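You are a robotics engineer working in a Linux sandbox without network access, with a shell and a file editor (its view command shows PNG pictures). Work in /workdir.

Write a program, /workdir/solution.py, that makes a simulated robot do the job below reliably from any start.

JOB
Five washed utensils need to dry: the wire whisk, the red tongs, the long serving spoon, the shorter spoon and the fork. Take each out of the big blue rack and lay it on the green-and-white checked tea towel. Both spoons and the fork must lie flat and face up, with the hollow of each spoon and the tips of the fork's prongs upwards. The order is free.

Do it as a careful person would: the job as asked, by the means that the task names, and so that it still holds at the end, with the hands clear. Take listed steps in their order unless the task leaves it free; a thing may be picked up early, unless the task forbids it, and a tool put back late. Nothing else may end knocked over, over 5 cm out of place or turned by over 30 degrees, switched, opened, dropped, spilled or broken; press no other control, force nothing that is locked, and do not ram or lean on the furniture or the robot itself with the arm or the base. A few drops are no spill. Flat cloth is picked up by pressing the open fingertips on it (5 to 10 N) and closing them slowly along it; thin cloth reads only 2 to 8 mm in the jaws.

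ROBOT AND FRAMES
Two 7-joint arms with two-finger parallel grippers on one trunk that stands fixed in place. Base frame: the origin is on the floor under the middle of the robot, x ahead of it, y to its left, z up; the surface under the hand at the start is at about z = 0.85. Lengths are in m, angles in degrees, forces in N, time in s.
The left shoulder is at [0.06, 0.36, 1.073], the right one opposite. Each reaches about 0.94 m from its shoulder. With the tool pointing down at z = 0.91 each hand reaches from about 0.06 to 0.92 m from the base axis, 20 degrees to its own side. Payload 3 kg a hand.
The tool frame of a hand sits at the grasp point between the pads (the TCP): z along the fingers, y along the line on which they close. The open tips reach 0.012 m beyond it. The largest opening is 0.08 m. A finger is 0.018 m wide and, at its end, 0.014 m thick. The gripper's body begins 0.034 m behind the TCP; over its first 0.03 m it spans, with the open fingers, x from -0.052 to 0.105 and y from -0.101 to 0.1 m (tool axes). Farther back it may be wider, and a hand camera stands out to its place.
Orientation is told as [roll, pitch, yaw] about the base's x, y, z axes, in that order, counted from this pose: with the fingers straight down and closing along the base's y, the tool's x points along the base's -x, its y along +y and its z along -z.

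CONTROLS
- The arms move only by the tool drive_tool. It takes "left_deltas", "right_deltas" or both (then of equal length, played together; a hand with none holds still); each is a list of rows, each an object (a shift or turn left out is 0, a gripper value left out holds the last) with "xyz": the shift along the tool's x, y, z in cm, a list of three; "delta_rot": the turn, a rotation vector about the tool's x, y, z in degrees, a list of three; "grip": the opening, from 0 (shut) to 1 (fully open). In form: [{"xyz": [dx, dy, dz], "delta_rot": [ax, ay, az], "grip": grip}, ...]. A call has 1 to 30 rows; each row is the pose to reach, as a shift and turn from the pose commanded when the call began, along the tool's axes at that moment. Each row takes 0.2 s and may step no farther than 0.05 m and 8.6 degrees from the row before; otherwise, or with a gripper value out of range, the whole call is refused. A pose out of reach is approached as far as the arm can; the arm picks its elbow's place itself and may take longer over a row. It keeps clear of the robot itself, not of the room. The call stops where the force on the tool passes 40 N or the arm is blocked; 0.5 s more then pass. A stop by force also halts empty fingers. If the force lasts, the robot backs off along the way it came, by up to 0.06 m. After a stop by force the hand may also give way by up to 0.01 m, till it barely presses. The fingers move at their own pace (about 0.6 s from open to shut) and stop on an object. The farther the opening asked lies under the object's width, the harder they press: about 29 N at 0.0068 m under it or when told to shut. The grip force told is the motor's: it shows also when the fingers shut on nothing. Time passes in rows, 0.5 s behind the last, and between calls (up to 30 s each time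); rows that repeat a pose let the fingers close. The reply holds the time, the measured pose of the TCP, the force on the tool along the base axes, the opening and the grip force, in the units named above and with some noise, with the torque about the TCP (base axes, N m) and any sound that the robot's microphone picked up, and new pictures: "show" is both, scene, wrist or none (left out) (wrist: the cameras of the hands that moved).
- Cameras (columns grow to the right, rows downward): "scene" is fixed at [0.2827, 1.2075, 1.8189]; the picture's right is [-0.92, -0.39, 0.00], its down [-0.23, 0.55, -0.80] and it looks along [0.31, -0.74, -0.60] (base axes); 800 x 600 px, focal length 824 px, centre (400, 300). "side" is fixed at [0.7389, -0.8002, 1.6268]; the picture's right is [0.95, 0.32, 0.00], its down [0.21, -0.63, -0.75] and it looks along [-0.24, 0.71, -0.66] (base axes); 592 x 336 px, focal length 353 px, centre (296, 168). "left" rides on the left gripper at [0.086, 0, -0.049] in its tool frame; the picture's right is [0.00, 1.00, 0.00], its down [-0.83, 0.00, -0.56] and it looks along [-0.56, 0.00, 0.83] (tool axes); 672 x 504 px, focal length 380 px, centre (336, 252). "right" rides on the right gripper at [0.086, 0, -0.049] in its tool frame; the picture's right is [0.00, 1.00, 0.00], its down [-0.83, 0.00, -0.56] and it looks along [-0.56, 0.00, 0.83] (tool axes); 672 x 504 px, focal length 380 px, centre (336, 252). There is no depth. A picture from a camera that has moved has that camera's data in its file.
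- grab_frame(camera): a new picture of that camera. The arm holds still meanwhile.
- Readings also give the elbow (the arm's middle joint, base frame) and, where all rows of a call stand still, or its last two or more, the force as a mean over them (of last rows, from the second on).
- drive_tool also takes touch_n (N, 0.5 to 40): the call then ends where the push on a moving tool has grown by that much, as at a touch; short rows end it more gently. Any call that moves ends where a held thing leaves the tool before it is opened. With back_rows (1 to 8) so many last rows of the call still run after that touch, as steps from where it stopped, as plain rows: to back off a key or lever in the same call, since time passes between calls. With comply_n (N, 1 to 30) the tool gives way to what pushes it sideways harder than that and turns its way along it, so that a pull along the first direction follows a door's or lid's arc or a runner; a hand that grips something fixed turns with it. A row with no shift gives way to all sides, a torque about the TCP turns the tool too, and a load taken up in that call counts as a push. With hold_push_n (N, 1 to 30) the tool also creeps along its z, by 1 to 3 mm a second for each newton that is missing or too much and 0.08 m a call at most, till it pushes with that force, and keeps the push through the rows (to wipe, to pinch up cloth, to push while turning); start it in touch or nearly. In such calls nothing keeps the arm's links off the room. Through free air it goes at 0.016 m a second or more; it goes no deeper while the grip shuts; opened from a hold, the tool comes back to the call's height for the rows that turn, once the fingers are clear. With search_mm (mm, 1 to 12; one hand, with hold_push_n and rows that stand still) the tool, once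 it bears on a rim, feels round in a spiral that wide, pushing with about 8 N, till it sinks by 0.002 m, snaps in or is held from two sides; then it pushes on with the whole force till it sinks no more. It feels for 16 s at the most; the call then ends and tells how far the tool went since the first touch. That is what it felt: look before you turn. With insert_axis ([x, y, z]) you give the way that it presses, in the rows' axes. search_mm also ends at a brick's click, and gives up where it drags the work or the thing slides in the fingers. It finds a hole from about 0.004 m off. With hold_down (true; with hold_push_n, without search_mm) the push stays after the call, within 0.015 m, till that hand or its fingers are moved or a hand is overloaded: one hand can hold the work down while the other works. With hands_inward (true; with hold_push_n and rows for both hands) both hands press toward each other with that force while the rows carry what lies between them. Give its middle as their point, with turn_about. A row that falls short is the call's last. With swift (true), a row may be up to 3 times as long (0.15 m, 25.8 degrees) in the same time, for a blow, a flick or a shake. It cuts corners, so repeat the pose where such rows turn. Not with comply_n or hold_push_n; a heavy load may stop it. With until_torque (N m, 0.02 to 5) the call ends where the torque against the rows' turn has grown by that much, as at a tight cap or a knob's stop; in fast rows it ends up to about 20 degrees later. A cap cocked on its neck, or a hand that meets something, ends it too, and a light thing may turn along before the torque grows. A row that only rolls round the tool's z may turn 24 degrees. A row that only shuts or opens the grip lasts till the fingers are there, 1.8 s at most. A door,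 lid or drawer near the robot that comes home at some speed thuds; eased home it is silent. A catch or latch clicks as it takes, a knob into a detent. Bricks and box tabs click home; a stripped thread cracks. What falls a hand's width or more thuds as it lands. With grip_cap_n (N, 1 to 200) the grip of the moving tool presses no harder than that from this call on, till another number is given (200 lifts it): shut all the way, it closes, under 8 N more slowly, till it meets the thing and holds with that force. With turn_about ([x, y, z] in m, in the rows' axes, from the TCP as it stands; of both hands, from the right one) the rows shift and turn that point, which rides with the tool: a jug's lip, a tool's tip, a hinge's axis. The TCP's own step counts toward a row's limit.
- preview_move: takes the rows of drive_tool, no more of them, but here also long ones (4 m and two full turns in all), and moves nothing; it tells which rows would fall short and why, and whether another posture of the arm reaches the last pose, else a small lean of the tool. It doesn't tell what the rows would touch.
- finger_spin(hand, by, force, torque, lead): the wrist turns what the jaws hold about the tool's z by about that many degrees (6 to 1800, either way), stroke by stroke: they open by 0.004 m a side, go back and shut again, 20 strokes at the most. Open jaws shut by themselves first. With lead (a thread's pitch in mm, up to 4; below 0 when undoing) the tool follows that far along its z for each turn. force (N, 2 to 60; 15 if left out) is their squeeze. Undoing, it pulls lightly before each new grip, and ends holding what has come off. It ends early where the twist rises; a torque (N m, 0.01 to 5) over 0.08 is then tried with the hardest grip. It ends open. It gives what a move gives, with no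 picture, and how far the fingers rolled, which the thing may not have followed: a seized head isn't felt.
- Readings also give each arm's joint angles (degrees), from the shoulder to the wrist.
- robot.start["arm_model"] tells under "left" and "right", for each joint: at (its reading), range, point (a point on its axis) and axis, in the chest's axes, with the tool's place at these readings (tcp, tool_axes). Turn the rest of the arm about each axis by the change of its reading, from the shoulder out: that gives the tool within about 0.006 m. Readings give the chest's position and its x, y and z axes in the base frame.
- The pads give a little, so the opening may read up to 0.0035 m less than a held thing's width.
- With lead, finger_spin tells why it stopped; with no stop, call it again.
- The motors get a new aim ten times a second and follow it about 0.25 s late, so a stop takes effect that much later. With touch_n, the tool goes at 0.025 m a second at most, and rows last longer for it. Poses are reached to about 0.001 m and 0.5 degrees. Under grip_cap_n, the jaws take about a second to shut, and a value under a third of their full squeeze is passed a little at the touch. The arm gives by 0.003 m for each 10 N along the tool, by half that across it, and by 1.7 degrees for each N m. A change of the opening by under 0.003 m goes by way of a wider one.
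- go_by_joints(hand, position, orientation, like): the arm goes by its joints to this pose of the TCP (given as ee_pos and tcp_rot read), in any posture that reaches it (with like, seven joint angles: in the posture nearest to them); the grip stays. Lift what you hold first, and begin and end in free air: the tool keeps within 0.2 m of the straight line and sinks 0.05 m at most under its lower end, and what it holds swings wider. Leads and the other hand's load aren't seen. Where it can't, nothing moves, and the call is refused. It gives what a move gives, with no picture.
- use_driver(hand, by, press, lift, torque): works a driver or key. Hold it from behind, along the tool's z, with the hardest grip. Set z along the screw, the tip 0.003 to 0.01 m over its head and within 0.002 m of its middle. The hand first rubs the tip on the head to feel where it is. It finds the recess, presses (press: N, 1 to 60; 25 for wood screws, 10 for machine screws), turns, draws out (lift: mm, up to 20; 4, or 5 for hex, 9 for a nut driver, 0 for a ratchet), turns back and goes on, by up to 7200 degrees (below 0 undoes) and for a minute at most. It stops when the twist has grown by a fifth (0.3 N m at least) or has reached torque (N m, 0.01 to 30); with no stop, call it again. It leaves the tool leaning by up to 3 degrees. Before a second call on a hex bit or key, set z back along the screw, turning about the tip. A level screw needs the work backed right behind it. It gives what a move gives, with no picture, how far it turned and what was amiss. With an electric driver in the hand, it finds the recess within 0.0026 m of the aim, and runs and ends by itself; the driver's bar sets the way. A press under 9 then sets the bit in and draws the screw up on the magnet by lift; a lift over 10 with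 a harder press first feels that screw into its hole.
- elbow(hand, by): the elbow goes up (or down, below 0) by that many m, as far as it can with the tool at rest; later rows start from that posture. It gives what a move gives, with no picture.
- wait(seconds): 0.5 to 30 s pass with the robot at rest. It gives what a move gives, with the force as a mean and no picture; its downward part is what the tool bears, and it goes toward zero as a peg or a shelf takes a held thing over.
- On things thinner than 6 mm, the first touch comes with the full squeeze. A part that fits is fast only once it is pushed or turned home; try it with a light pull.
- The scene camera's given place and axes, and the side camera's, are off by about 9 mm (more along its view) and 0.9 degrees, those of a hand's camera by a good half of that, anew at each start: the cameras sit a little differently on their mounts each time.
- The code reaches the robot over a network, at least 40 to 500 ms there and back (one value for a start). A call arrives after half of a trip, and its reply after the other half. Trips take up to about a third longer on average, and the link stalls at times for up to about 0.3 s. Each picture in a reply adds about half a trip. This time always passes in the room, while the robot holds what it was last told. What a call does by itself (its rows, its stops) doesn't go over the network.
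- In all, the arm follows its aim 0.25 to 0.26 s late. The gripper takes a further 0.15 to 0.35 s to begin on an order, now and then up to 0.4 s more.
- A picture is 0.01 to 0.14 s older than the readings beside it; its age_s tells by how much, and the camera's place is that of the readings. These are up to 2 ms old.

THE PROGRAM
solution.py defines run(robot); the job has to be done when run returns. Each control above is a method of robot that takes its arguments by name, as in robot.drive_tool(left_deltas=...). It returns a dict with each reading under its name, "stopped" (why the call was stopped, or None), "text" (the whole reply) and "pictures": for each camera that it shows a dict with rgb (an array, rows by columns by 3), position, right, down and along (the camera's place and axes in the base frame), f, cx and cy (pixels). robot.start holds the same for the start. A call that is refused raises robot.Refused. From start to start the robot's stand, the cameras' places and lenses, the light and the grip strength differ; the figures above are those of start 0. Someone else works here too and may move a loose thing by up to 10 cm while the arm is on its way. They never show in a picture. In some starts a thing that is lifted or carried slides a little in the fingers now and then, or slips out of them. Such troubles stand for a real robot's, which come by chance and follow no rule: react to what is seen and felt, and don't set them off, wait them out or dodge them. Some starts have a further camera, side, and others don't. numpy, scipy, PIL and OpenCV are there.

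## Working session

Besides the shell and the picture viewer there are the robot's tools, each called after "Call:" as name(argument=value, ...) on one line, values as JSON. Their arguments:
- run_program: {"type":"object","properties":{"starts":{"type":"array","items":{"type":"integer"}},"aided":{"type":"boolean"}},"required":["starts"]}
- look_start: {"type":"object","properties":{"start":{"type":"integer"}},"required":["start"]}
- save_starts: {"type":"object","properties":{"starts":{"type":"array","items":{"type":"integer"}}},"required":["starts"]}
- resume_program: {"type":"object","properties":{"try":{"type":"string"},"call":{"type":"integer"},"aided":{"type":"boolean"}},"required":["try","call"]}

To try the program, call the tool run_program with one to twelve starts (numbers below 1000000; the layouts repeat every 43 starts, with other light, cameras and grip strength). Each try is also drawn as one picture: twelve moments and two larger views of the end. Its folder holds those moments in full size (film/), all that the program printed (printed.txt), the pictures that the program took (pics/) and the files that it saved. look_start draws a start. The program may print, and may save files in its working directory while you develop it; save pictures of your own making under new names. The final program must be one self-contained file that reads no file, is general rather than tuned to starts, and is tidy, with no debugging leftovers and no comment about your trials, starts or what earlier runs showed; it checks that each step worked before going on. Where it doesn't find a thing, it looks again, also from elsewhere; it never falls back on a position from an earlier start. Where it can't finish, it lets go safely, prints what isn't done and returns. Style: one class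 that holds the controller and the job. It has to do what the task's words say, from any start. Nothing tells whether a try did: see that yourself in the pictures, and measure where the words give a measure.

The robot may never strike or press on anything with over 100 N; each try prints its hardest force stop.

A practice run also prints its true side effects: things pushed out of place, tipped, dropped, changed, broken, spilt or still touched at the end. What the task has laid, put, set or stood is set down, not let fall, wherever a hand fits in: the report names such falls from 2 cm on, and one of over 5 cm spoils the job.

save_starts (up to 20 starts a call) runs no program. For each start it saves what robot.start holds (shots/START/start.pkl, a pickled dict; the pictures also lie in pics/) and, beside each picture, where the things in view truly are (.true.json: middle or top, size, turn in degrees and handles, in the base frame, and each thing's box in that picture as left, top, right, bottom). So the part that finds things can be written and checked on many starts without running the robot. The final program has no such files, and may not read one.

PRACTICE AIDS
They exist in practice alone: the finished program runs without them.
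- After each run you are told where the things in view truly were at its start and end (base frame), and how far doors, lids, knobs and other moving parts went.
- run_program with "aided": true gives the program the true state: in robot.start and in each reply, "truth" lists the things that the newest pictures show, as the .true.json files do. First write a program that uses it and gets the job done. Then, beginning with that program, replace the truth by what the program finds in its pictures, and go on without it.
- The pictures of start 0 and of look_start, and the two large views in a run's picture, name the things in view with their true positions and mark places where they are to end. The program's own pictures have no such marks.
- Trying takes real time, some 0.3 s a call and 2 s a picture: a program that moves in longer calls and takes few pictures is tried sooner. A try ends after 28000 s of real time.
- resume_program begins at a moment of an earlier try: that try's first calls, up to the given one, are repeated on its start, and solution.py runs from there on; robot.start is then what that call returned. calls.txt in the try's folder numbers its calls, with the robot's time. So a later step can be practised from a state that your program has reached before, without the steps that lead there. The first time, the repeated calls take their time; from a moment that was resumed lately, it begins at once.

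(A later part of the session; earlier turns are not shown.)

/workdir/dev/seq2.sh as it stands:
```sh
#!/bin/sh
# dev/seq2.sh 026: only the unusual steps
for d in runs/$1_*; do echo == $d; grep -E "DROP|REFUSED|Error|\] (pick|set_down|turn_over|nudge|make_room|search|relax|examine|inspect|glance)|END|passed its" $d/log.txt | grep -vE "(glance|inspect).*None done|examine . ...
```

```bash
cd /workdir; ls runs | tail -8; grep -c Traceback runs/034_*/printed.txt; grep END runs/034_*/printed.txt; sh dev/seq2.sh 034 2500 | cut -c1-2600
```

```text
032_start30
033_start3
034_start14
034_start22
034_start26
034_start3
034_start35
034_start39
runs/034_start14/printed.txt:0
runs/034_start22/printed.txt:0
runs/034_start26/printed.txt:0
runs/034_start3/printed.txt:0
runs/034_start35/printed.txt:0
runs/034_start39/printed.txt:0
== runs/034_start14
32 pick fork -1 w461;84 DROP spoon 11;103 examine spoon 0.94 tilt 17/15;143 DROP tongs 18;176 DROP SV 18;206 examine SV 0.85 tilt 22/29;217 pick SV 1 w020;254 examine SV 0.88 tilt 174/179;282 turn_over SV 0.028 1 True w798;292 set_down SV left True w798;309 DROP whisk 8;338 examine whisk 1.01 tilt 2/143;381 nudge tongs 0.105 False w000;404 nudge tongs 0.035 False w002;478 examine SV 0.72 tilt 5/4;488 examine spoon 0.84 tilt 15/16;507 END clock 1216.2 cpu 217 {'fork': 3, 'spoon': 5, 'tongs': 0, 'SV': 4, 'whisk': 167};

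== runs/034_start22
69 pick spoon -1 w000;98 DROP spoon 12;117 examine spoon 0.80 tilt 15/23;141 search spoon:0.53;147 search spoon:0.50;157 examine spoon 0.51 tilt 165/168 FALSE;166 examine spoon 0.31 tilt 87/168 FALSE;172 search spoon:0.48;178 search spoon:0.58;188 examine spoon 0.52 tilt 164/168;194 relax right w799;203 examine spoon 0.43 tilt 2/168 FALSE;209 nudge spoon 0.085 False w000;216 search spoon:0.70;225 examine spoon 0.67 tilt 142/168 FALSE;298 nudge spoon 0.035 False w001;305 search spoon:0.66;311 search spoon:0.54;320 examine spoon 0.59 tilt 168/169 FALSE;329 examine spoon 0.40 tilt 6/169 FALSE;335 search spoon:0.43;341 search spoon:0.59;351 examine spoon 0.40 tilt 148/169 FALSE;361 examine spoon 0.16 tilt 12/169 FALSE;397 search spoon:0.51;403 search spoon:0.54;412 examine spoon 0.40 tilt 8/170 FALSE;425 relax right w798;429 examine spoon 0.32 tilt 22/170 FALSE;433 relax right w798;439 search spoon:0.44;445 search spoon:0.59;455 examine spoon 0.38 tilt 14/170 FALSE;465 examine spoon 0.22 tilt 145/170 FALSE;490 examine SV 0.76 tilt 2/2;496 search spoon:0.50;502 search spoon:0.50;511 examine spoon 0.38 tilt 22/170 FALSE;520 examine spoon 0.29 tilt 144/170 FALSE;527 search spoon:0.42;533 search spoon:0.53;542 examine spoon 0.41 tilt 11/170 FALSE;552 examine spoon 0.20 tilt 167/170 FALSE;577 examine SV 0.76 tilt 2/2;583 search spoon:0.48;589 search spoon:0.48;599 examine spoon 0.27 tilt 3/170 FALSE;609 examine spoon 0.42 tilt 20/170 FALSE;621 search spoon:0.53;630 examine spoon 0.24 tilt 13/170 FALSE;655 examine SV 0.75 tilt 2/2;661 search spoon:0.49;667 search spoon:0.48;676 examine spoon 0.24 tilt 166/170 FALSE;686 examine spoon 0.44 tilt 43/170 FALSE;698 search spoon:0.57;707 examine spoon 0.40 tilt 15/170 FALSE;732 examine SV 0.74 tilt 3/2;734 END clock 2060.0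 cpu 682 {'fork': 4, 'spoon': 170, 'tongs': 0, 'SV': 2, 'whisk': 5};

== runs/034_start26
29 pick fork 1 w799;81 DROP spoon 3;100 examine spoon 0.92 tilt 12/14;177 DROP SV 29;184 set_down SV right False w396;192 search SV:0.59 whisk:0.78;198 search SV:0.69;207 examine SV 0.70 tilt 1/0;283 examine fork 0.77 tilt 1/2;292 examine SV 0.67 tilt 1/0;302 examine spoon 0.77 tilt 7/7;304 END clock 685.6 cpu 155 {'fork': 2, 'spoon': 7, 'tongs': 0, 'SV': 0, 'whisk': 0};

== runs/034_start3
37 DROP fork 26;49 search fork:0.50;64 examine fork 0.83 tilt 167/167;91 turn_over fork -0.008 1 True w800;101 set_down fork left True w800;111 pick spoon -1 w800;131 DROP spoon 8;150 examine spoon 0.93 tilt 13/17;225 DROP SV 21;237 search SV:0.50;243 search SV:0.67;252 examine SV 0.66 tilt 12/14;262 examine SV 0.21 tilt 12/14 FALSE;268 search SV:0.43;274 search SV:0.52;283 examine SV 0.35 tilt 6/14 FALSE;293 examine SV 0.27 tilt 9/14 FALSE;300 nudge SV 0.075 False w000;307 search SV:0.49;313 search SV:0.71;322 examine SV 0.69 tilt 7/6;398 relax right w797;408 relax right w797;420 examine SV 0.70 tilt 10/11;438 examine SV 0.70 tilt 9/11;456 examine SV 0.69 tilt 9/11;464 relax right w798;475 END clock 1306.7 cpu 306 {'fork': 2, 'spoon': 2, 'tongs': 0, 'SV': 11, 'whisk': 3};

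== runs/034_start35
70 pick spoon -1 w000;205 pick SV 1 w004;236 pick SV 1 w340;252 examine SV 0.94 tilt 14/17;264 DROP SV 17;276 search SV:0.72;285 examine SV 0.81 tilt 12/14;346 examine SV 0.81 tilt 11/14;393 examine SV 0.61 tilt 6/11;403 examine spoon 0.58 tilt 10/13 FALSE;419 examine spoon 0.56 tilt 15/12 FALSE;435 examine spoon 0.64 tilt 18/12 FALSE;435 insp spoon;441 search fork:0.59 spoon:0.54;447 search fork:0.67 spoon:0.59;456 examine fork 0.73 tilt 2/5;465 examine spoon 0.42 tilt 15/12 FALSE;474 examine spoon 0.34 tilt 16/12 FALSE;486 search spoon:0.58;496 examine spoon 0.41 tilt 9/12 FALSE;511 examine fork 0.73 tilt 2/5;520 examine SV 0.70 tilt 2/3;526 search spoon:0.55;532 search spoon:0.51;544 relax right w801;548 examine spoon 0.36 tilt 22/12 FALSE;552 relax right w801;562 examine spoon 0.43 tilt 8/12 FALSE;568 search spoon:0.48;574 search spoon:0.56;583 examine spoon 0.42 tilt 171/12;593 examine spoon 0.34 tilt 21/12 FALSE;608 examine fork 0.70 tilt 3/5;617 examine SV 0.70 tilt 2/3;623 search spoon:0.53;629 search spoon:0.55;641 relax right w801;644 examine spoon 0.41 tilt 15/12 FALSE;654 examine spoon 0.35 tilt 20/12 FALSE;660 search spoon:0.54;666 search spoon:0.54;675 examine spoon 0.18 tilt 23/12 FALSE;685 examine spoon 0.37 tilt 4/12 FALSE;700 examine fork 0.70 tilt 3/5;709 examine SV 0.70 tilt 3/3;711 END clock 1703.9 cpu 510 {'fork': 5, 'spoon': 12, 'tongs': 8, 'SV': 3, 'whisk': 54};

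== runs/034_start39
29 pick fork -1 w800;37 search fork:0.79;49 DROP spoon 24;61 search fork:0.79 spoon:0.66;76 examine spoon 0.76 tilt 10/10;117 DROP tongs 9;127 search fork:0.78;136 examine tongs 1.04 tilt 5/175;188 DROP SV 27;273 nudge fork 0.095 False w001;280 search fork:0.79;289 nudge fork 0.105 False w000;304 nudge fork 0.095 False w000;316 nudge fork 0.105 False w000;331 nudge fork 0.105 False w003;346 nudge fork 0.075 False w000;360 nudge fork 0.065 False w001;379 DROP fork 20;446 examine SV 0.77 tilt 9/4;463 examine SV 0.77 tilt 5/2;504 examine SV 0.77 tilt 3/2;545 examine SV 0.76 tilt 6/2;586 examine SV 0.77 tilt 3/2;598 END clock 1485.1 cpu 353 {'fork': 0, 'spoon': 5, 'tongs': 180, 'SV': 2, 'whisk': 6};
```

```bash
cd /workdir; sed -n 1,470p dev/main.py
```

```text
"""Takes five washed utensils out of the blue rack and lays them on the checked tea towel."""
import contextlib
import functools
import itertools

import cv2
import numpy as np
from scipy.optimize import least_squares
from scipy.spatial.transform import Rotation

# ---- The robot (lengths in m, angles in degrees) ----
TOOL_DOWN = np.diag([-1.0, 1.0, -1.0])
SHOULDER = {"left": np.array([0.06, 0.36, 1.073]), "right": np.array([0.06, -0.36, 1.073])}
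ELBOW = 3  # its place among an arm's joints
WRIST_REACH = 0.713
MIRROR = {"left": -1, "right": 1}  # the way that an arm's upright joints count
WRIST_MIDDLE = 45.0  # the right tool's yaw to the arm's line, with the last joint in the middle
CAMERA_ON_TOOL = np.array([0.086, 0.0, -0.049])
GAZE = np.radians(27.0)  # from the tool's z to the middle of what the fingers leave in view
MAX_OPENING = 0.08
FINGERTIP = 0.012
HAND_RADIUS = 0.13
EMPTY = 0.0008  # jaws that read less hold nothing
ON_EDGE = 0.0035  # and jaws that read less hold a handle that stands on its edge
COUNTER_Z = 0.85
TRAVEL_Z = 1.02
CARRY_Z = 1.15  # a utensil clears the rack's rim from here even if it swings down in the fingers
LEAN = 15.0  # the hand holds things at this pitch, which extends its reach and its camera's view
REST = {"left": np.array([0.35, 0.55, 1.25]), "right": np.array([0.42, -0.4, 1.2])}
MEETING = np.array([0.52, 0.0, 1.15])  # where one hand passes a thing to the other

# ---- The things ----
RED, GREEN, BLUE = range(3)
RACK_FLOOR_Z = COUNTER_Z + 0.013
RACK_RIM_Z = COUNTER_Z + 0.102
RACK_HALF_SIZE = 0.25
RACK_WALL = 0.012
SIDES = np.array([0.0, 90.0, 180.0, 270.0])
CLOTH_Z = COUNTER_Z + 0.004
# A utensil's pose is (x, y, z, yaw, pitch, roll) of the point under its middle, with x towards its head.
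# Its shape is made of strands of oval sections: (x, y, z, half width, half height) in mm and how solid it is there.
# They are taken in this order, which leaves room round each, and laid from the towel's far side to its near one.
SHAPES = {
    "fork": [[(-96, 0, 2, 3, 1, 1), (-90, 0, 2, 5, 1, 1), (-75, 0, 2, 4.7, 1, 1), (-20, 0, 9, 3.6, 1, 1),
              (5, 0, 11, 2.8, 1, 1), (15, 0, 11, 2.5, 1, 1), (25, 0, 9, 6.5, 1, 1), (35, 0, 7, 11, 1, 1),
              (48, 0, 3, 12, 1, 1), (52, 0, 2, 12, 1, 0.5), (62, 0, 1, 12, 1, 0.5), (80, 0, 7, 12, 1, 0.5),
              (97, 0, 20, 11, 1, 0.4)]],
    "spoon": [[(-94, 0, 2, 3, 1, 1), (-88, 0, 2, 6, 1, 1), (-70, 0, 2, 5.7, 1, 1), (-10, 0, 12.5, 3.8, 1, 1),
               (20, 0, 17, 2.8, 1, 1), (34, 0, 16, 3.5, 1, 1), (40, 0, 15, 11, 1, 1), (50, 0, 13, 17, 2, 1),
               (64, 0, 12, 19.5, 2, 1), (78, 0, 11, 17, 2, 1), (88, 0, 11, 11, 1, 1), (94, 0, 11, 3, 1, 1)]],
    "tongs": [[(-108, 9 * side, 15, 2.5, 10, 1), (31, 24 * side, 15, 2.5, 9, 1), (35, 24.5 * side, 15, 2, 8, -1),
               (72, 28 * side, 15, 2, 8, -1), (78, 29 * side, 15, 3, 10, 1), (108, 31.5 * side, 15, 3, 15, 1),
               (129, 33 * side, 15, 2, 6, 1)] for side in (-1, 1)]
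    + [[(-138, 0, 15, 6, 6, 1), (-120, 0, 15, 9, 12, 1)]],
    "serving spoon": [[(-134, 0, 2, 3, 1, 1), (-125, 0, 2, 8.3, 1, 1), (-100, 0, 2.5, 8, 1, 1), (-20, 0, 14, 6, 1, 1),
                       (32, 0, 21, 4.2, 1, 1), (53, 0, 19.5, 5, 1, 1), (60, 0, 19, 15, 2, 1), (72, 0, 18, 24, 3, 1),
                       (94, 0, 16, 28.5, 3, 1), (112, 0, 15, 24, 3, 1), (126, 0, 14, 14, 2, 1), (134, 0, 14, 3, 1, 1)]],
    "whisk": [[(-134, 0, 11, 10, 10, 1), (-24, 0, 17, 10.5, 10.5, 1), (-16, 0, 17, 5, 5, 1), (20, 0, 20, 11, 11, 0.7),
               (60, 0, 23, 21, 21, 0.4), (100, 0, 26, 27, 27, 0.3), (125, 0, 28, 22, 22, 0.3),
               (143, 0, 29, 6, 6, 0.3)]],
}
GRIP_AT = {"tongs": -0.005, "whisk": -0.045, "fork": -0.008, "serving spoon": 0.012, "spoon": 0.0}
GRIP_SLIDE = {"tongs": (-0.04, 0.015), "whisk": (-0.04, 0.015), "fork": (-0.065, 0.015),  # how far off that may be
              "serving spoon": (-0.04, 0.025), "spoon": (-0.05, 0.015)}
GRIP_AT_FACE_DOWN = {"fork": 0.05, "serving spoon": -0.005, "spoon": -0.043}  # where they are then off the ground
HANDS_APART = 0.033  # along a handle that both hands hold
HELD_WIDTH = {"tongs": (0.008, 0.024), "whisk": (0.015, 0.025), "fork": (ON_EDGE, 0.026),
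              "serving spoon": (ON_EDGE, 0.017), "spoon": (ON_EDGE, 0.013)}
NEEDS_LEVEL = {"tongs": 0.1, "whisk": 0.3, "fork": 0.7, "serving spoon": 1.0, "spoon": 1.0}
RESTING_ROLLS = {"tongs": (0,), "whisk": (0,), "fork": (0, 180, 90, -90), "serving spoon": (0, 180), "spoon": (0, 180)}
FACE_UP = ("fork", "serving spoon", "spoon")
ROCKED_TILT = 8.0  # a spoon that seems to lean more is patted flat
MAX_TILT = 16.0  # and what seems to lean more than this is laid anew
MAX_TRIES = 10
SAME = 0.45  # two finds that overlap more are one thing
SEEN = 0.42  # the least agreement between a shape and the pictures that counts as seeing it
CONFIRMED = 0.46  # the least that a closer look has to give
SURE = 0.66  # the agreement that ends a search
# How far a rough pose may be off: along, across and up, then in yaw, pitch and roll.
RACK_SPREAD = (0.008, 0.002, 0.001, 2, 0.5, 0)
COUNTER_SPREAD = (0.008, 0.003, 0.004, 2, 2, 5)
CLOSE_SPREAD = (0.009, 0.003, 0.003, 2, 2, 10)
PROPPED_SPREAD = (0.009, 0.003, 0.006, 2, 4, 10)
LAID_SPREAD = (0.005, 0.005, 0, 2, 0, 0)


def rotation(angles):
    """The tool's axes for (yaw, pitch, roll)."""
    return Rotation.from_euler("ZYX", angles, degrees=True).as_matrix() @ TOOL_DOWN


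def heading(yaw):
    """The level unit vector at this yaw."""
    return np.array([np.cos(np.radians(yaw)), np.sin(np.radians(yaw)), 0.0])


def wrap(angle, low=-180.0, period=360.0):
    return (angle - low) % period + low


def azimuth(hand, position):
    return np.degrees(np.arctan2(position[1] - SHOULDER[hand][1], position[0] - SHOULDER[hand][0]))


def wrist_yaw(hand, position, yaw):
    """The same yaw, counted as the wrist joint reaches it at this position."""
    return wrap(yaw, azimuth(hand, position) + MIRROR[hand] * WRIST_MIDDLE - 180)


def stretch(hand, position, angles):
    """The distance from the shoulder to the wrist that a tool pose needs."""
    axis = rotation(angles)[:, 2]
    arm = position - 0.207 * axis - SHOULDER[hand]
    return np.hypot(np.linalg.norm(np.cross(arm, axis)) - 0.088, arm @ axis)


def in_reach(hand, position, angles):
    """The position, drawn towards the shoulder till the arm reaches it with ease."""
    position = np.array(position)
    while stretch(hand, position, angles) > WRIST_REACH - 0.015 and position[0] > 0.2:
        position -= 0.005 * heading(azimuth(hand, position))
    return position


def viewing_pose(target, eye, yaw):
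    """The tool pose at which a hand camera at `eye` has `target` in the middle of its free view."""
    ray = (target - eye) / np.linalg.norm(target - eye)
    roll = np.arcsin(ray @ heading(yaw + 90) / np.cos(GAZE))
    pitch = np.arctan2(np.tan(GAZE), np.cos(roll)) - np.arctan2(ray @ heading(yaw), -ray[2])
    angles = np.array([yaw, np.degrees(pitch), np.degrees(roll)])
    return eye - rotation(angles) @ CAMERA_ON_TOOL, angles


# ---- Pictures ----
def remount(view, mount):
    """The view with its camera shifted and turned by `mount`, given in the camera's axes."""
    return dict(view, position=view["position"] + mount[:3] @ view["axes"],
                axes=Rotation.from_rotvec(mount[3:]).as_matrix() @ view["axes"])


def project(view, points):
    local = (points - view["position"]) @ view["axes"].T
    return local[..., :2] / np.maximum(local[..., 2:], 1e-3) * view["f"] + view["centre"]


def sample(view, image, points):
    """The values of an image of this view at points in the room; NaN outside of it."""
    pixels = project(view, points).astype(np.float32)
    return cv2.remap(image, pixels, None, cv2.INTER_LINEAR, borderValue=(np.nan,) * 4)


def hide(view, points):
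    """Blanks the part of a view that a body with these corners covers."""
    cv2.fillConvexPoly(view["colour"], cv2.convexHull(project(view, points).astype(np.int32)), (np.nan,) * 3)


def halved(view):
    return dict(view, colour=cv2.resize(view["colour"], None, fx=0.5, fy=0.5, interpolation=cv2.INTER_AREA),
                f=view["f"] / 2, centre=(view["centre"] - 0.5) / 2)


def plane(centre, yaw, half_size, cell):
    """A level grid of points whose first index runs along `yaw`."""
    along, across = (np.arange(-round(half / cell), round(half / cell) + 1) * cell for half in half_size)
    return centre + along[:, None, None] * heading(yaw) + across[None, :, None] * heading(yaw + 90)


def make_view(picture):
    """A picture as white-balanced logarithms of its colours, with its camera's data."""
    colour = np.log(picture["rgb"].astype(np.float32) + 12.0)
    grey = colour[(np.ptp(colour, axis=2) < 0.18) & (colour[..., 1] > 4.0) & (colour[..., 1] < 5.5)]
    return {"colour": colour - (np.median(grey - grey[:, 1:2], axis=0) if len(grey) else 0.0),
            "position": np.array(picture["position"]),
            "axes": np.array([picture["right"], picture["down"], picture["along"]]),
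            "f": picture["f"], "centre": np.array([picture["cx"], picture["cy"]]) - 0.5}


def tint(colour, channel):
    """How far one colour channel exceeds both others."""
    return colour[..., channel] - np.maximum(colour[..., channel - 1], colour[..., channel - 2])


def largest_patch(mask, gap):
    """The largest region of a mask once gaps of so many cells are closed."""
    mask = cv2.morphologyEx(mask.astype(np.uint8), cv2.MORPH_OPEN, np.ones((3, 3)))
    mask = cv2.morphologyEx(np.pad(mask, gap), cv2.MORPH_CLOSE, np.ones((gap, gap)))[gap:-gap, gap:-gap]
    count, labels, stats, _ = cv2.connectedComponentsWithStats(mask)
    return labels == 1 + np.argmax(stats[1:, cv2.CC_STAT_AREA]) if count > 1 else mask > 0


def texture(view, points):
    """The local contrast of the red channel, in which the towel's stripes are darkest."""
    red = sample(view, np.ascontiguousarray(view["colour"][..., 0]), points)
    seen = np.isfinite(red)
    red = np.where(seen, red, np.nanmean(red))
    return cv2.GaussianBlur(red, (0, 0), 0.8) - cv2.GaussianBlur(red, (0, 0), 10), seen


def fit_mount(views, centre):
    """How the camera truly sits on the hand: the mount with which all rays to the towel's checks meet."""
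    mount = np.zeros(6)
    grid = plane(centre, 0.0, (0.23, 0.27), 0.001)
    for _ in range(2):
        placed = [remount(view, mount) for view in views]
        images = [np.clip(128 + 200 * texture(view, grid)[0], 0, 255).astype(np.uint8) for view in placed]
        cloth = largest_patch(tint(sample(placed[0], placed[0]["colour"], grid), GREEN) > 0.12, 41)
        corners = cv2.goodFeaturesToTrack(images[0], 400, 0.03, 7, blockSize=7,
                                          mask=cv2.erode(cloth.astype(np.uint8), np.ones((9, 9))))
        rays, good = [], []
        for view, image in zip(placed, images):
            likeness = cv2.matchTemplate(image[30:-30, 30:-30], images[0][60:-60, 60:-60], cv2.TM_CCOEFF_NORMED)
            shift = np.float32(cv2.minMaxLoc(likeness)[3]) - 30
            flow = dict(winSize=(17, 17), maxLevel=1, flags=cv2.OPTFLOW_USE_INITIAL_FLOW)
            there, found, error = cv2.calcOpticalFlowPyrLK(images[0], image, corners, corners + shift, **flow)
            back = cv2.calcOpticalFlowPyrLK(image, images[0], there, there - shift, **flow)[0]
            good.append(((found > 0) & (error < 14) & (np.linalg.norm(back - corners, axis=2) < 0.5))[:, 0])
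            ray = (grid[0, 0] + np.pad(there[:, 0, ::-1], ((0, 0), (0, 1))) * 0.001 - view["position"]) @ view["axes"].T
            rays.append(ray / np.linalg.norm(ray, axis=1, keepdims=True))
        shared = np.sum(good, axis=0) >= 3
        rays, good = np.array(rays)[:, shared], np.array(good)[:, shared]

        def misses(trial):
            moved = [remount(view, trial) for view in views]
            eyes = np.array([view["position"] for view in moved])
            ways = rays @ np.array([view["axes"] for view in moved])
            aside = (np.eye(3) - ways[..., :, None] * ways[..., None, :]) * good[..., None, None]
            spots = np.linalg.solve(aside.sum(0), np.einsum("vpij,vj->pi", aside, eyes)[..., None])[..., 0]
            return np.append(np.einsum("vpij,vpj->vpi", aside, spots - eyes[:, None])[good] / 0.0004, trial / 0.005)

        mount = least_squares(misses, mount, loss="soft_l1", f_scale=0.5, x_scale=0.005).x
    return mount


# ---- The towel and the rack ----
def outline(views, grid, channel):
    """The rectangle (middle, yaw, half sizes) round the largest green or blue patch on a 2 mm grid, or None."""
    least, gap = {GREEN: (0.05, 23), BLUE: (0.16, 9)}[channel]
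    tints = np.array([tint(sample(view, cv2.blur(view["colour"], (3, 3)), grid), channel) for view in views])
    patch = grid[largest_patch((tints > least).sum(axis=0) > 0.5 * np.isfinite(tints).sum(axis=0), gap)]
    if len(patch) * 0.002 ** 2 < 0.025:
        return None
    middle, size, yaw = cv2.minAreaRect(patch[:, :2].astype(np.float32))
    if size[0] > size[1]:
        size, yaw = size[::-1], yaw + 90
    return np.array([*middle, np.median(patch[:, 2])]), wrap(yaw, -90, 180), np.array(size) / 2 + 0.001


def relief(views, centre, yaw, half_size):
    """A 4 mm grid of points on the towel, each at the height where the views agree on its pattern."""
    grid = plane(centre, yaw, half_size, 0.001)
    heights = COUNTER_Z + np.arange(-0.004, 0.047, 0.002)
    discord = []
    for height in heights:
        grid[..., 2] = height
        contrast, seen = map(np.array, zip(*(texture(view, grid) for view in views)))
        count, contrast = seen.sum(axis=0, dtype=np.float32), seen * contrast
        energy = (contrast ** 2).sum(axis=0)
        shared, whole = (cv2.GaussianBlur(image, (0, 0), 4)[::4, ::4]
                         for image in (contrast.sum(axis=0) ** 2 - energy, (count - 1) * energy))
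        discord.append(1 - shared / (whole + 0.02) + height - heights[0])
    weight = (np.min(discord, axis=0) / discord) ** 12
    grid = grid[::4, ::4].copy()
    grid[..., 2] = cv2.medianBlur(np.float32(np.tensordot(heights, weight, 1) / weight.sum(axis=0)), 3)
    return grid


def within(rectangle, points):
    """How far points lie inside a rectangle."""
    middle, yaw, half_size = rectangle
    return (half_size - np.abs((points - middle) @ np.array([heading(yaw), heading(yaw + 90)]).T)).min(axis=-1)


def wall(rack, outward):
    """Points on both faces of the rack's wall that looks this way."""
    places = itertools.product((RACK_HALF_SIZE, RACK_HALF_SIZE - RACK_WALL), np.linspace(-1, 1, 51) * RACK_HALF_SIZE,
                               (0, -0.012, -0.025, -0.045, RACK_FLOOR_Z - RACK_RIM_Z, COUNTER_Z - RACK_RIM_Z - 0.004))
    return rack[0] + np.array(list(places)) @ np.array([heading(outward), heading(outward + 90), [0, 0, 1]])


def walls(rack):
    return np.vstack([wall(rack, outward) for outward in rack[1] + SIDES])


def focus(view, rack, target):
    """The view of a point without the rack's walls that stand before it.

    Outside of the rack, blue is turned grey: there it is no sign of the background, as steel mirrors it."""
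    colour = view["colour"]
    is_blue = (tint(colour, BLUE) > 0.03) & (within(rack, target) < 0)
    view = dict(view, colour=np.where(is_blue[..., None], colour.mean(axis=2, keepdims=True), colour))
    for outward in rack[1] + SIDES:
        beyond = (np.array([view["position"], target]) - rack[0]) @ heading(outward) > RACK_HALF_SIZE
        if beyond[0] != beyond[1]:
            hide(view, wall(rack, outward))
    return view


# ---- The utensils ----
@functools.cache
def sections(name):
    """The utensil's sections at close steps, in m."""
    rows = []
    for strand in map(np.array, SHAPES[name]):
        along = np.arange(strand[0, 0], strand[-1, 0], 2.5)
        rows.append(np.column_stack([np.interp(along, strand[:, 0], column) for column in strand.T]))
    return np.vstack(rows) * ([0.001] * 5 + [1])


def half_width(name, along):
    strand = np.array(SHAPES[name][0]) / 1000
    return np.interp(along, strand[:, 0], np.abs(strand[:, 1]) + strand[:, 3])


def frame(pose):
    return Rotation.from_euler("ZYX", pose[..., 3:], degrees=True).as_matrix()


def spine(name, pose):
    """The middles of the utensil's sections in the room."""
    return pose[:3] + sections(name)[:, :3] @ frame(pose).T


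def skin(name, pose):
    """Points on the utensil's sides and top."""
    middles, aside = spine(name, pose), sections(name)[:, 3:4] * heading(pose[3] + 90)
    return np.vstack([middles + aside, middles - aside, middles + sections(name)[:, 4:5] * [0, 0, 1]])


def distance_to(name, pose, points):
    """How far points lie outside the utensil's outline, seen from above."""
    along, aside = ((points - pose[:3]) @ heading(pose[3] + turn) for turn in (0, 90))
    ends = sections(name)[:, 0]
    return np.maximum(np.abs(aside) - half_width(name, along), np.maximum(ends.min() - along, along - ends.max()))


def handle_at(name, pose, along):
    """The middle of the utensil's section so far from its middle."""
    off = np.abs(sections(name)[:, 0] - along)
    return spine(name, pose)[off < off.min() + 0.001].mean(axis=0)


def overlap(name, pose, other, other_pose, margin=0.003):
    """The share of the utensil's length that lies over another's outline."""
    return np.mean(distance_to(other, other_pose, spine(name, pose)) < margin)


def is_same(name, pose, other, other_pose):
    """Whether two finds lie so much along each other that they must be one thing."""
    parallel = (heading(pose[3]) @ heading(other_pose[3])) ** 2
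    shared = max(overlap(name, pose, other, other_pose), overlap(other, other_pose, name, pose))
    return parallel * shared > SAME and (name == "tongs") == (other == "tongs")  # red isn't taken for steel


def lies_under(name, pose, other, other_pose):
    """Whether the other utensil crosses above this one."""
    offsets = (spine(other, other_pose)[:, None] - spine(name, pose)).reshape(-1, 3)
    nearest = offsets[np.argmin(np.linalg.norm(offsets[:, :2], axis=1))]
    return np.linalg.norm(nearest[:2]) < 0.005 and nearest[2] > 0


def doubt(name, pose, rack):
    """What to take off the agreement along the rack's wall, where the shadow at its foot looks rather like a handle."""
    return 0.12 * (np.abs(within(rack, spine(name, pose))).max() < 0.04)


def shoved(name, pose, along, shift):
    """Where the lying utensil slides and swings to when it is shifted so far from its middle."""
    lever, inertia, side = along - GRIP_AT[name], 0.5 * sections(name)[:, 0].max() ** 2, heading(pose[3] + 90)
    give = shift @ side / (inertia + lever ** 2)
    return pose + [*give * inertia * side, np.degrees(give * lever), 0, 0]


def tilt(pose):
    return np.degrees(np.arccos(np.clip(frame(pose)[2, 2], -1, 1)))


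def is_face_down(name, pose):
    return name in FACE_UP and tilt(pose) > 125


def resting_poses(name, pose, ground):
    """The poses in which the utensil could rest at this place, face up first."""
    shape, pitches, poses = sections(name), np.arange(-15.0, 15.0), []
    for roll in RESTING_ROLLS[name]:
        up = frame(np.array([0, 0, 0, 0, 0, roll]))[2]
        underside = shape[:, :3] @ up - shape[:, 3:5] @ np.abs(up[1:])
        lifts = np.max(np.outer(np.tan(np.radians(pitches)), shape[:, 0]) - underside, axis=1)
        lift, pitch = (lifts.min(), pitches[np.argmin(lifts)]) if roll else (0.0, 0.0)
        rest = np.array([0, 0, ground + lift, pose[3], pitch, roll])
        rest[:2] = (handle_at(name, pose, 0.0) - handle_at(name, rest, 0.0))[:2]
        poses.append(rest)
    return poses


def propped(name, rough, ground, eye):
    """The poses with either end of the utensil, or all of it, raised that look like this one from a point."""
    ray = eye - handle_at(name, rough, 0.0)
    shift = ray / ray[2] * sections(name)[:, 0].max() * np.sin(np.radians(18))
    return [rest + [*shift, 0, pitch, 0] for rest in resting_poses(name, rough, ground)[:2] for pitch in (-18, 0, 18)]


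def features(view, name):
    """The view's colours, how like the utensil each pixel is (red for tongs, else colourless), and fine lines."""
    colour = view["colour"]
    if name == "tongs":
        alike = tint(colour, RED) / 0.3 - 0.5
    else:
        green = colour[..., 1] - (colour[..., 0] + colour[..., 2]) / 2
        alike = 1.15 - np.maximum(np.maximum(tint(colour, BLUE) / 0.3, green / 0.1), tint(colour, RED) / 0.5)
    lines = np.maximum(*(cv2.morphologyEx(np.nan_to_num(colour[..., 1]), kind, np.ones((3, 3)))
                         for kind in (cv2.MORPH_TOPHAT, cv2.MORPH_BLACKHAT)))
    lines = cv2.GaussianBlur(lines, (0, 0), 1.5) ** 2
    return np.dstack([colour, np.clip(alike, 0, 1), lines / (lines + 0.0064)]).astype(np.float32)


def unbroken(alike, window):
    """The likeness, much lessened where the rack's bars or the towel's stripes cross within the window."""
    alike = np.nan_to_num(alike, nan=1.0)
    return 0.25 * alike + 0.75 * cv2.morphologyEx(alike, cv2.MORPH_OPEN, np.ones(window))


def agreement(view, image, shape, poses, band):
    """For each pose and section, how well the image shows the section's two edges and what lies between them."""
    axes = frame(poses)
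    middle = poses[:, None, :3] + shape[:, :3] @ axes.transpose(0, 2, 1)
    normal = np.cross(axes[:, None, :, 0], middle - view["position"])
    normal /= np.linalg.norm(normal, axis=2, keepdims=True)
    extent = np.linalg.norm(normal @ axes[:, :, 1:] * shape[:, 3:5], axis=2, keepdims=True)
    centre = project(view, middle)
    rim = project(view, middle + normal * extent) - centre
    pixel = 1 / np.maximum(np.linalg.norm(rim, axis=2, keepdims=True), 0.1)
    inner, outer, far = np.maximum(1 - band * pixel, 0), 1 + band * pixel, 1 + 5 * pixel
    spots = np.array([centre + share * rim for share in (-outer, -inner, 0, inner, outer, -far, far)], np.float32)
    values = cv2.remap(image, spots.reshape(-1, len(shape), 2), None, cv2.INTER_LINEAR, borderValue=(np.nan,) * 4)
    values[..., 3] = unbroken(values[..., 3], (1, 13))
    values = values.reshape(len(spots), len(poses), len(shape), -1)
    step = np.linalg.norm(values[[0, 4], ..., :3] - values[[1, 3], ..., :3], axis=3)
    edges, inside, outside = step / (step + 0.3), values[1:4, ..., 3].mean(axis=0), values[[0, 4], ..., 3]
    contrast = inside - outside + 0.6 * edges * inside * outside  # on the bare counter, only its edges show steel
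    wires = values[1:4, ..., 4].mean(axis=0) - values[5:, ..., 4]
    sides = 0.5 * edges + contrast * shape[:, 5] + 2.5 * wires * (1 - np.abs(shape[:, 5]))
    marks = (sides.mean(axis=0) + sides.min(axis=0)) / 2
    return np.where(np.isnan(values[2, ..., 0]), np.nan, marks)


def refine(views, name, pose, spread):
    """The pose within about `spread` of this one that agrees best with the views, and its agreement."""
    shape = sections(name)
    weight = np.tile(np.where(shape[:, 3] > 0.011, 2 * shape[:, 5], 1.0), len(views))
    images = [features(view, name) for view in views]
    random = np.random.default_rng(0)
    spread, axes = np.array(spread), np.array([heading(pose[3]), heading(pose[3] + 90), [0, 0, 1]])
    for band in (5, 4, 3, 2.5, 2, 2, 1.5, 1.5, 1.5, 1.5, 1.5, 1.5):
        steps = np.vstack([np.zeros(6), random.normal(size=(160, 6)) * spread])
        poses = pose + np.hstack([steps[:, :3] @ axes, steps[:, 3:]])
        marks = np.hstack([agreement(view, image, shape, poses, band) for view, image in zip(views, images)])
        scores = np.nan_to_num(marks) @ weight / (np.isfinite(marks) @ weight + 5)
        best = np.argsort(-scores)[:10]
        pose = poses[best[:4]].mean(axis=0)
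        spread = 0.55 * spread + 0.45 * steps[best].std(axis=0)
    return poses[best[0]], scores[best[0]]


def best_fit(views, name, rough, ground):
    """Of the ways that the utensil could lie near a rough pose, the one that the views show, and its agreement."""
    fits = [refine(views, name, start, CLOSE_SPREAD) for start in [rough, *resting_poses(name, rough, ground)]]
    fits += [refine(views, name, start, PROPPED_SPREAD) for start in propped(name, rough, ground, views[0]["position"])]
    return max(fits, key=lambda fit: fit[1] + 0.04 * (tilt(fit[0]) < MAX_TILT))  # flat and face up is likeliest
```

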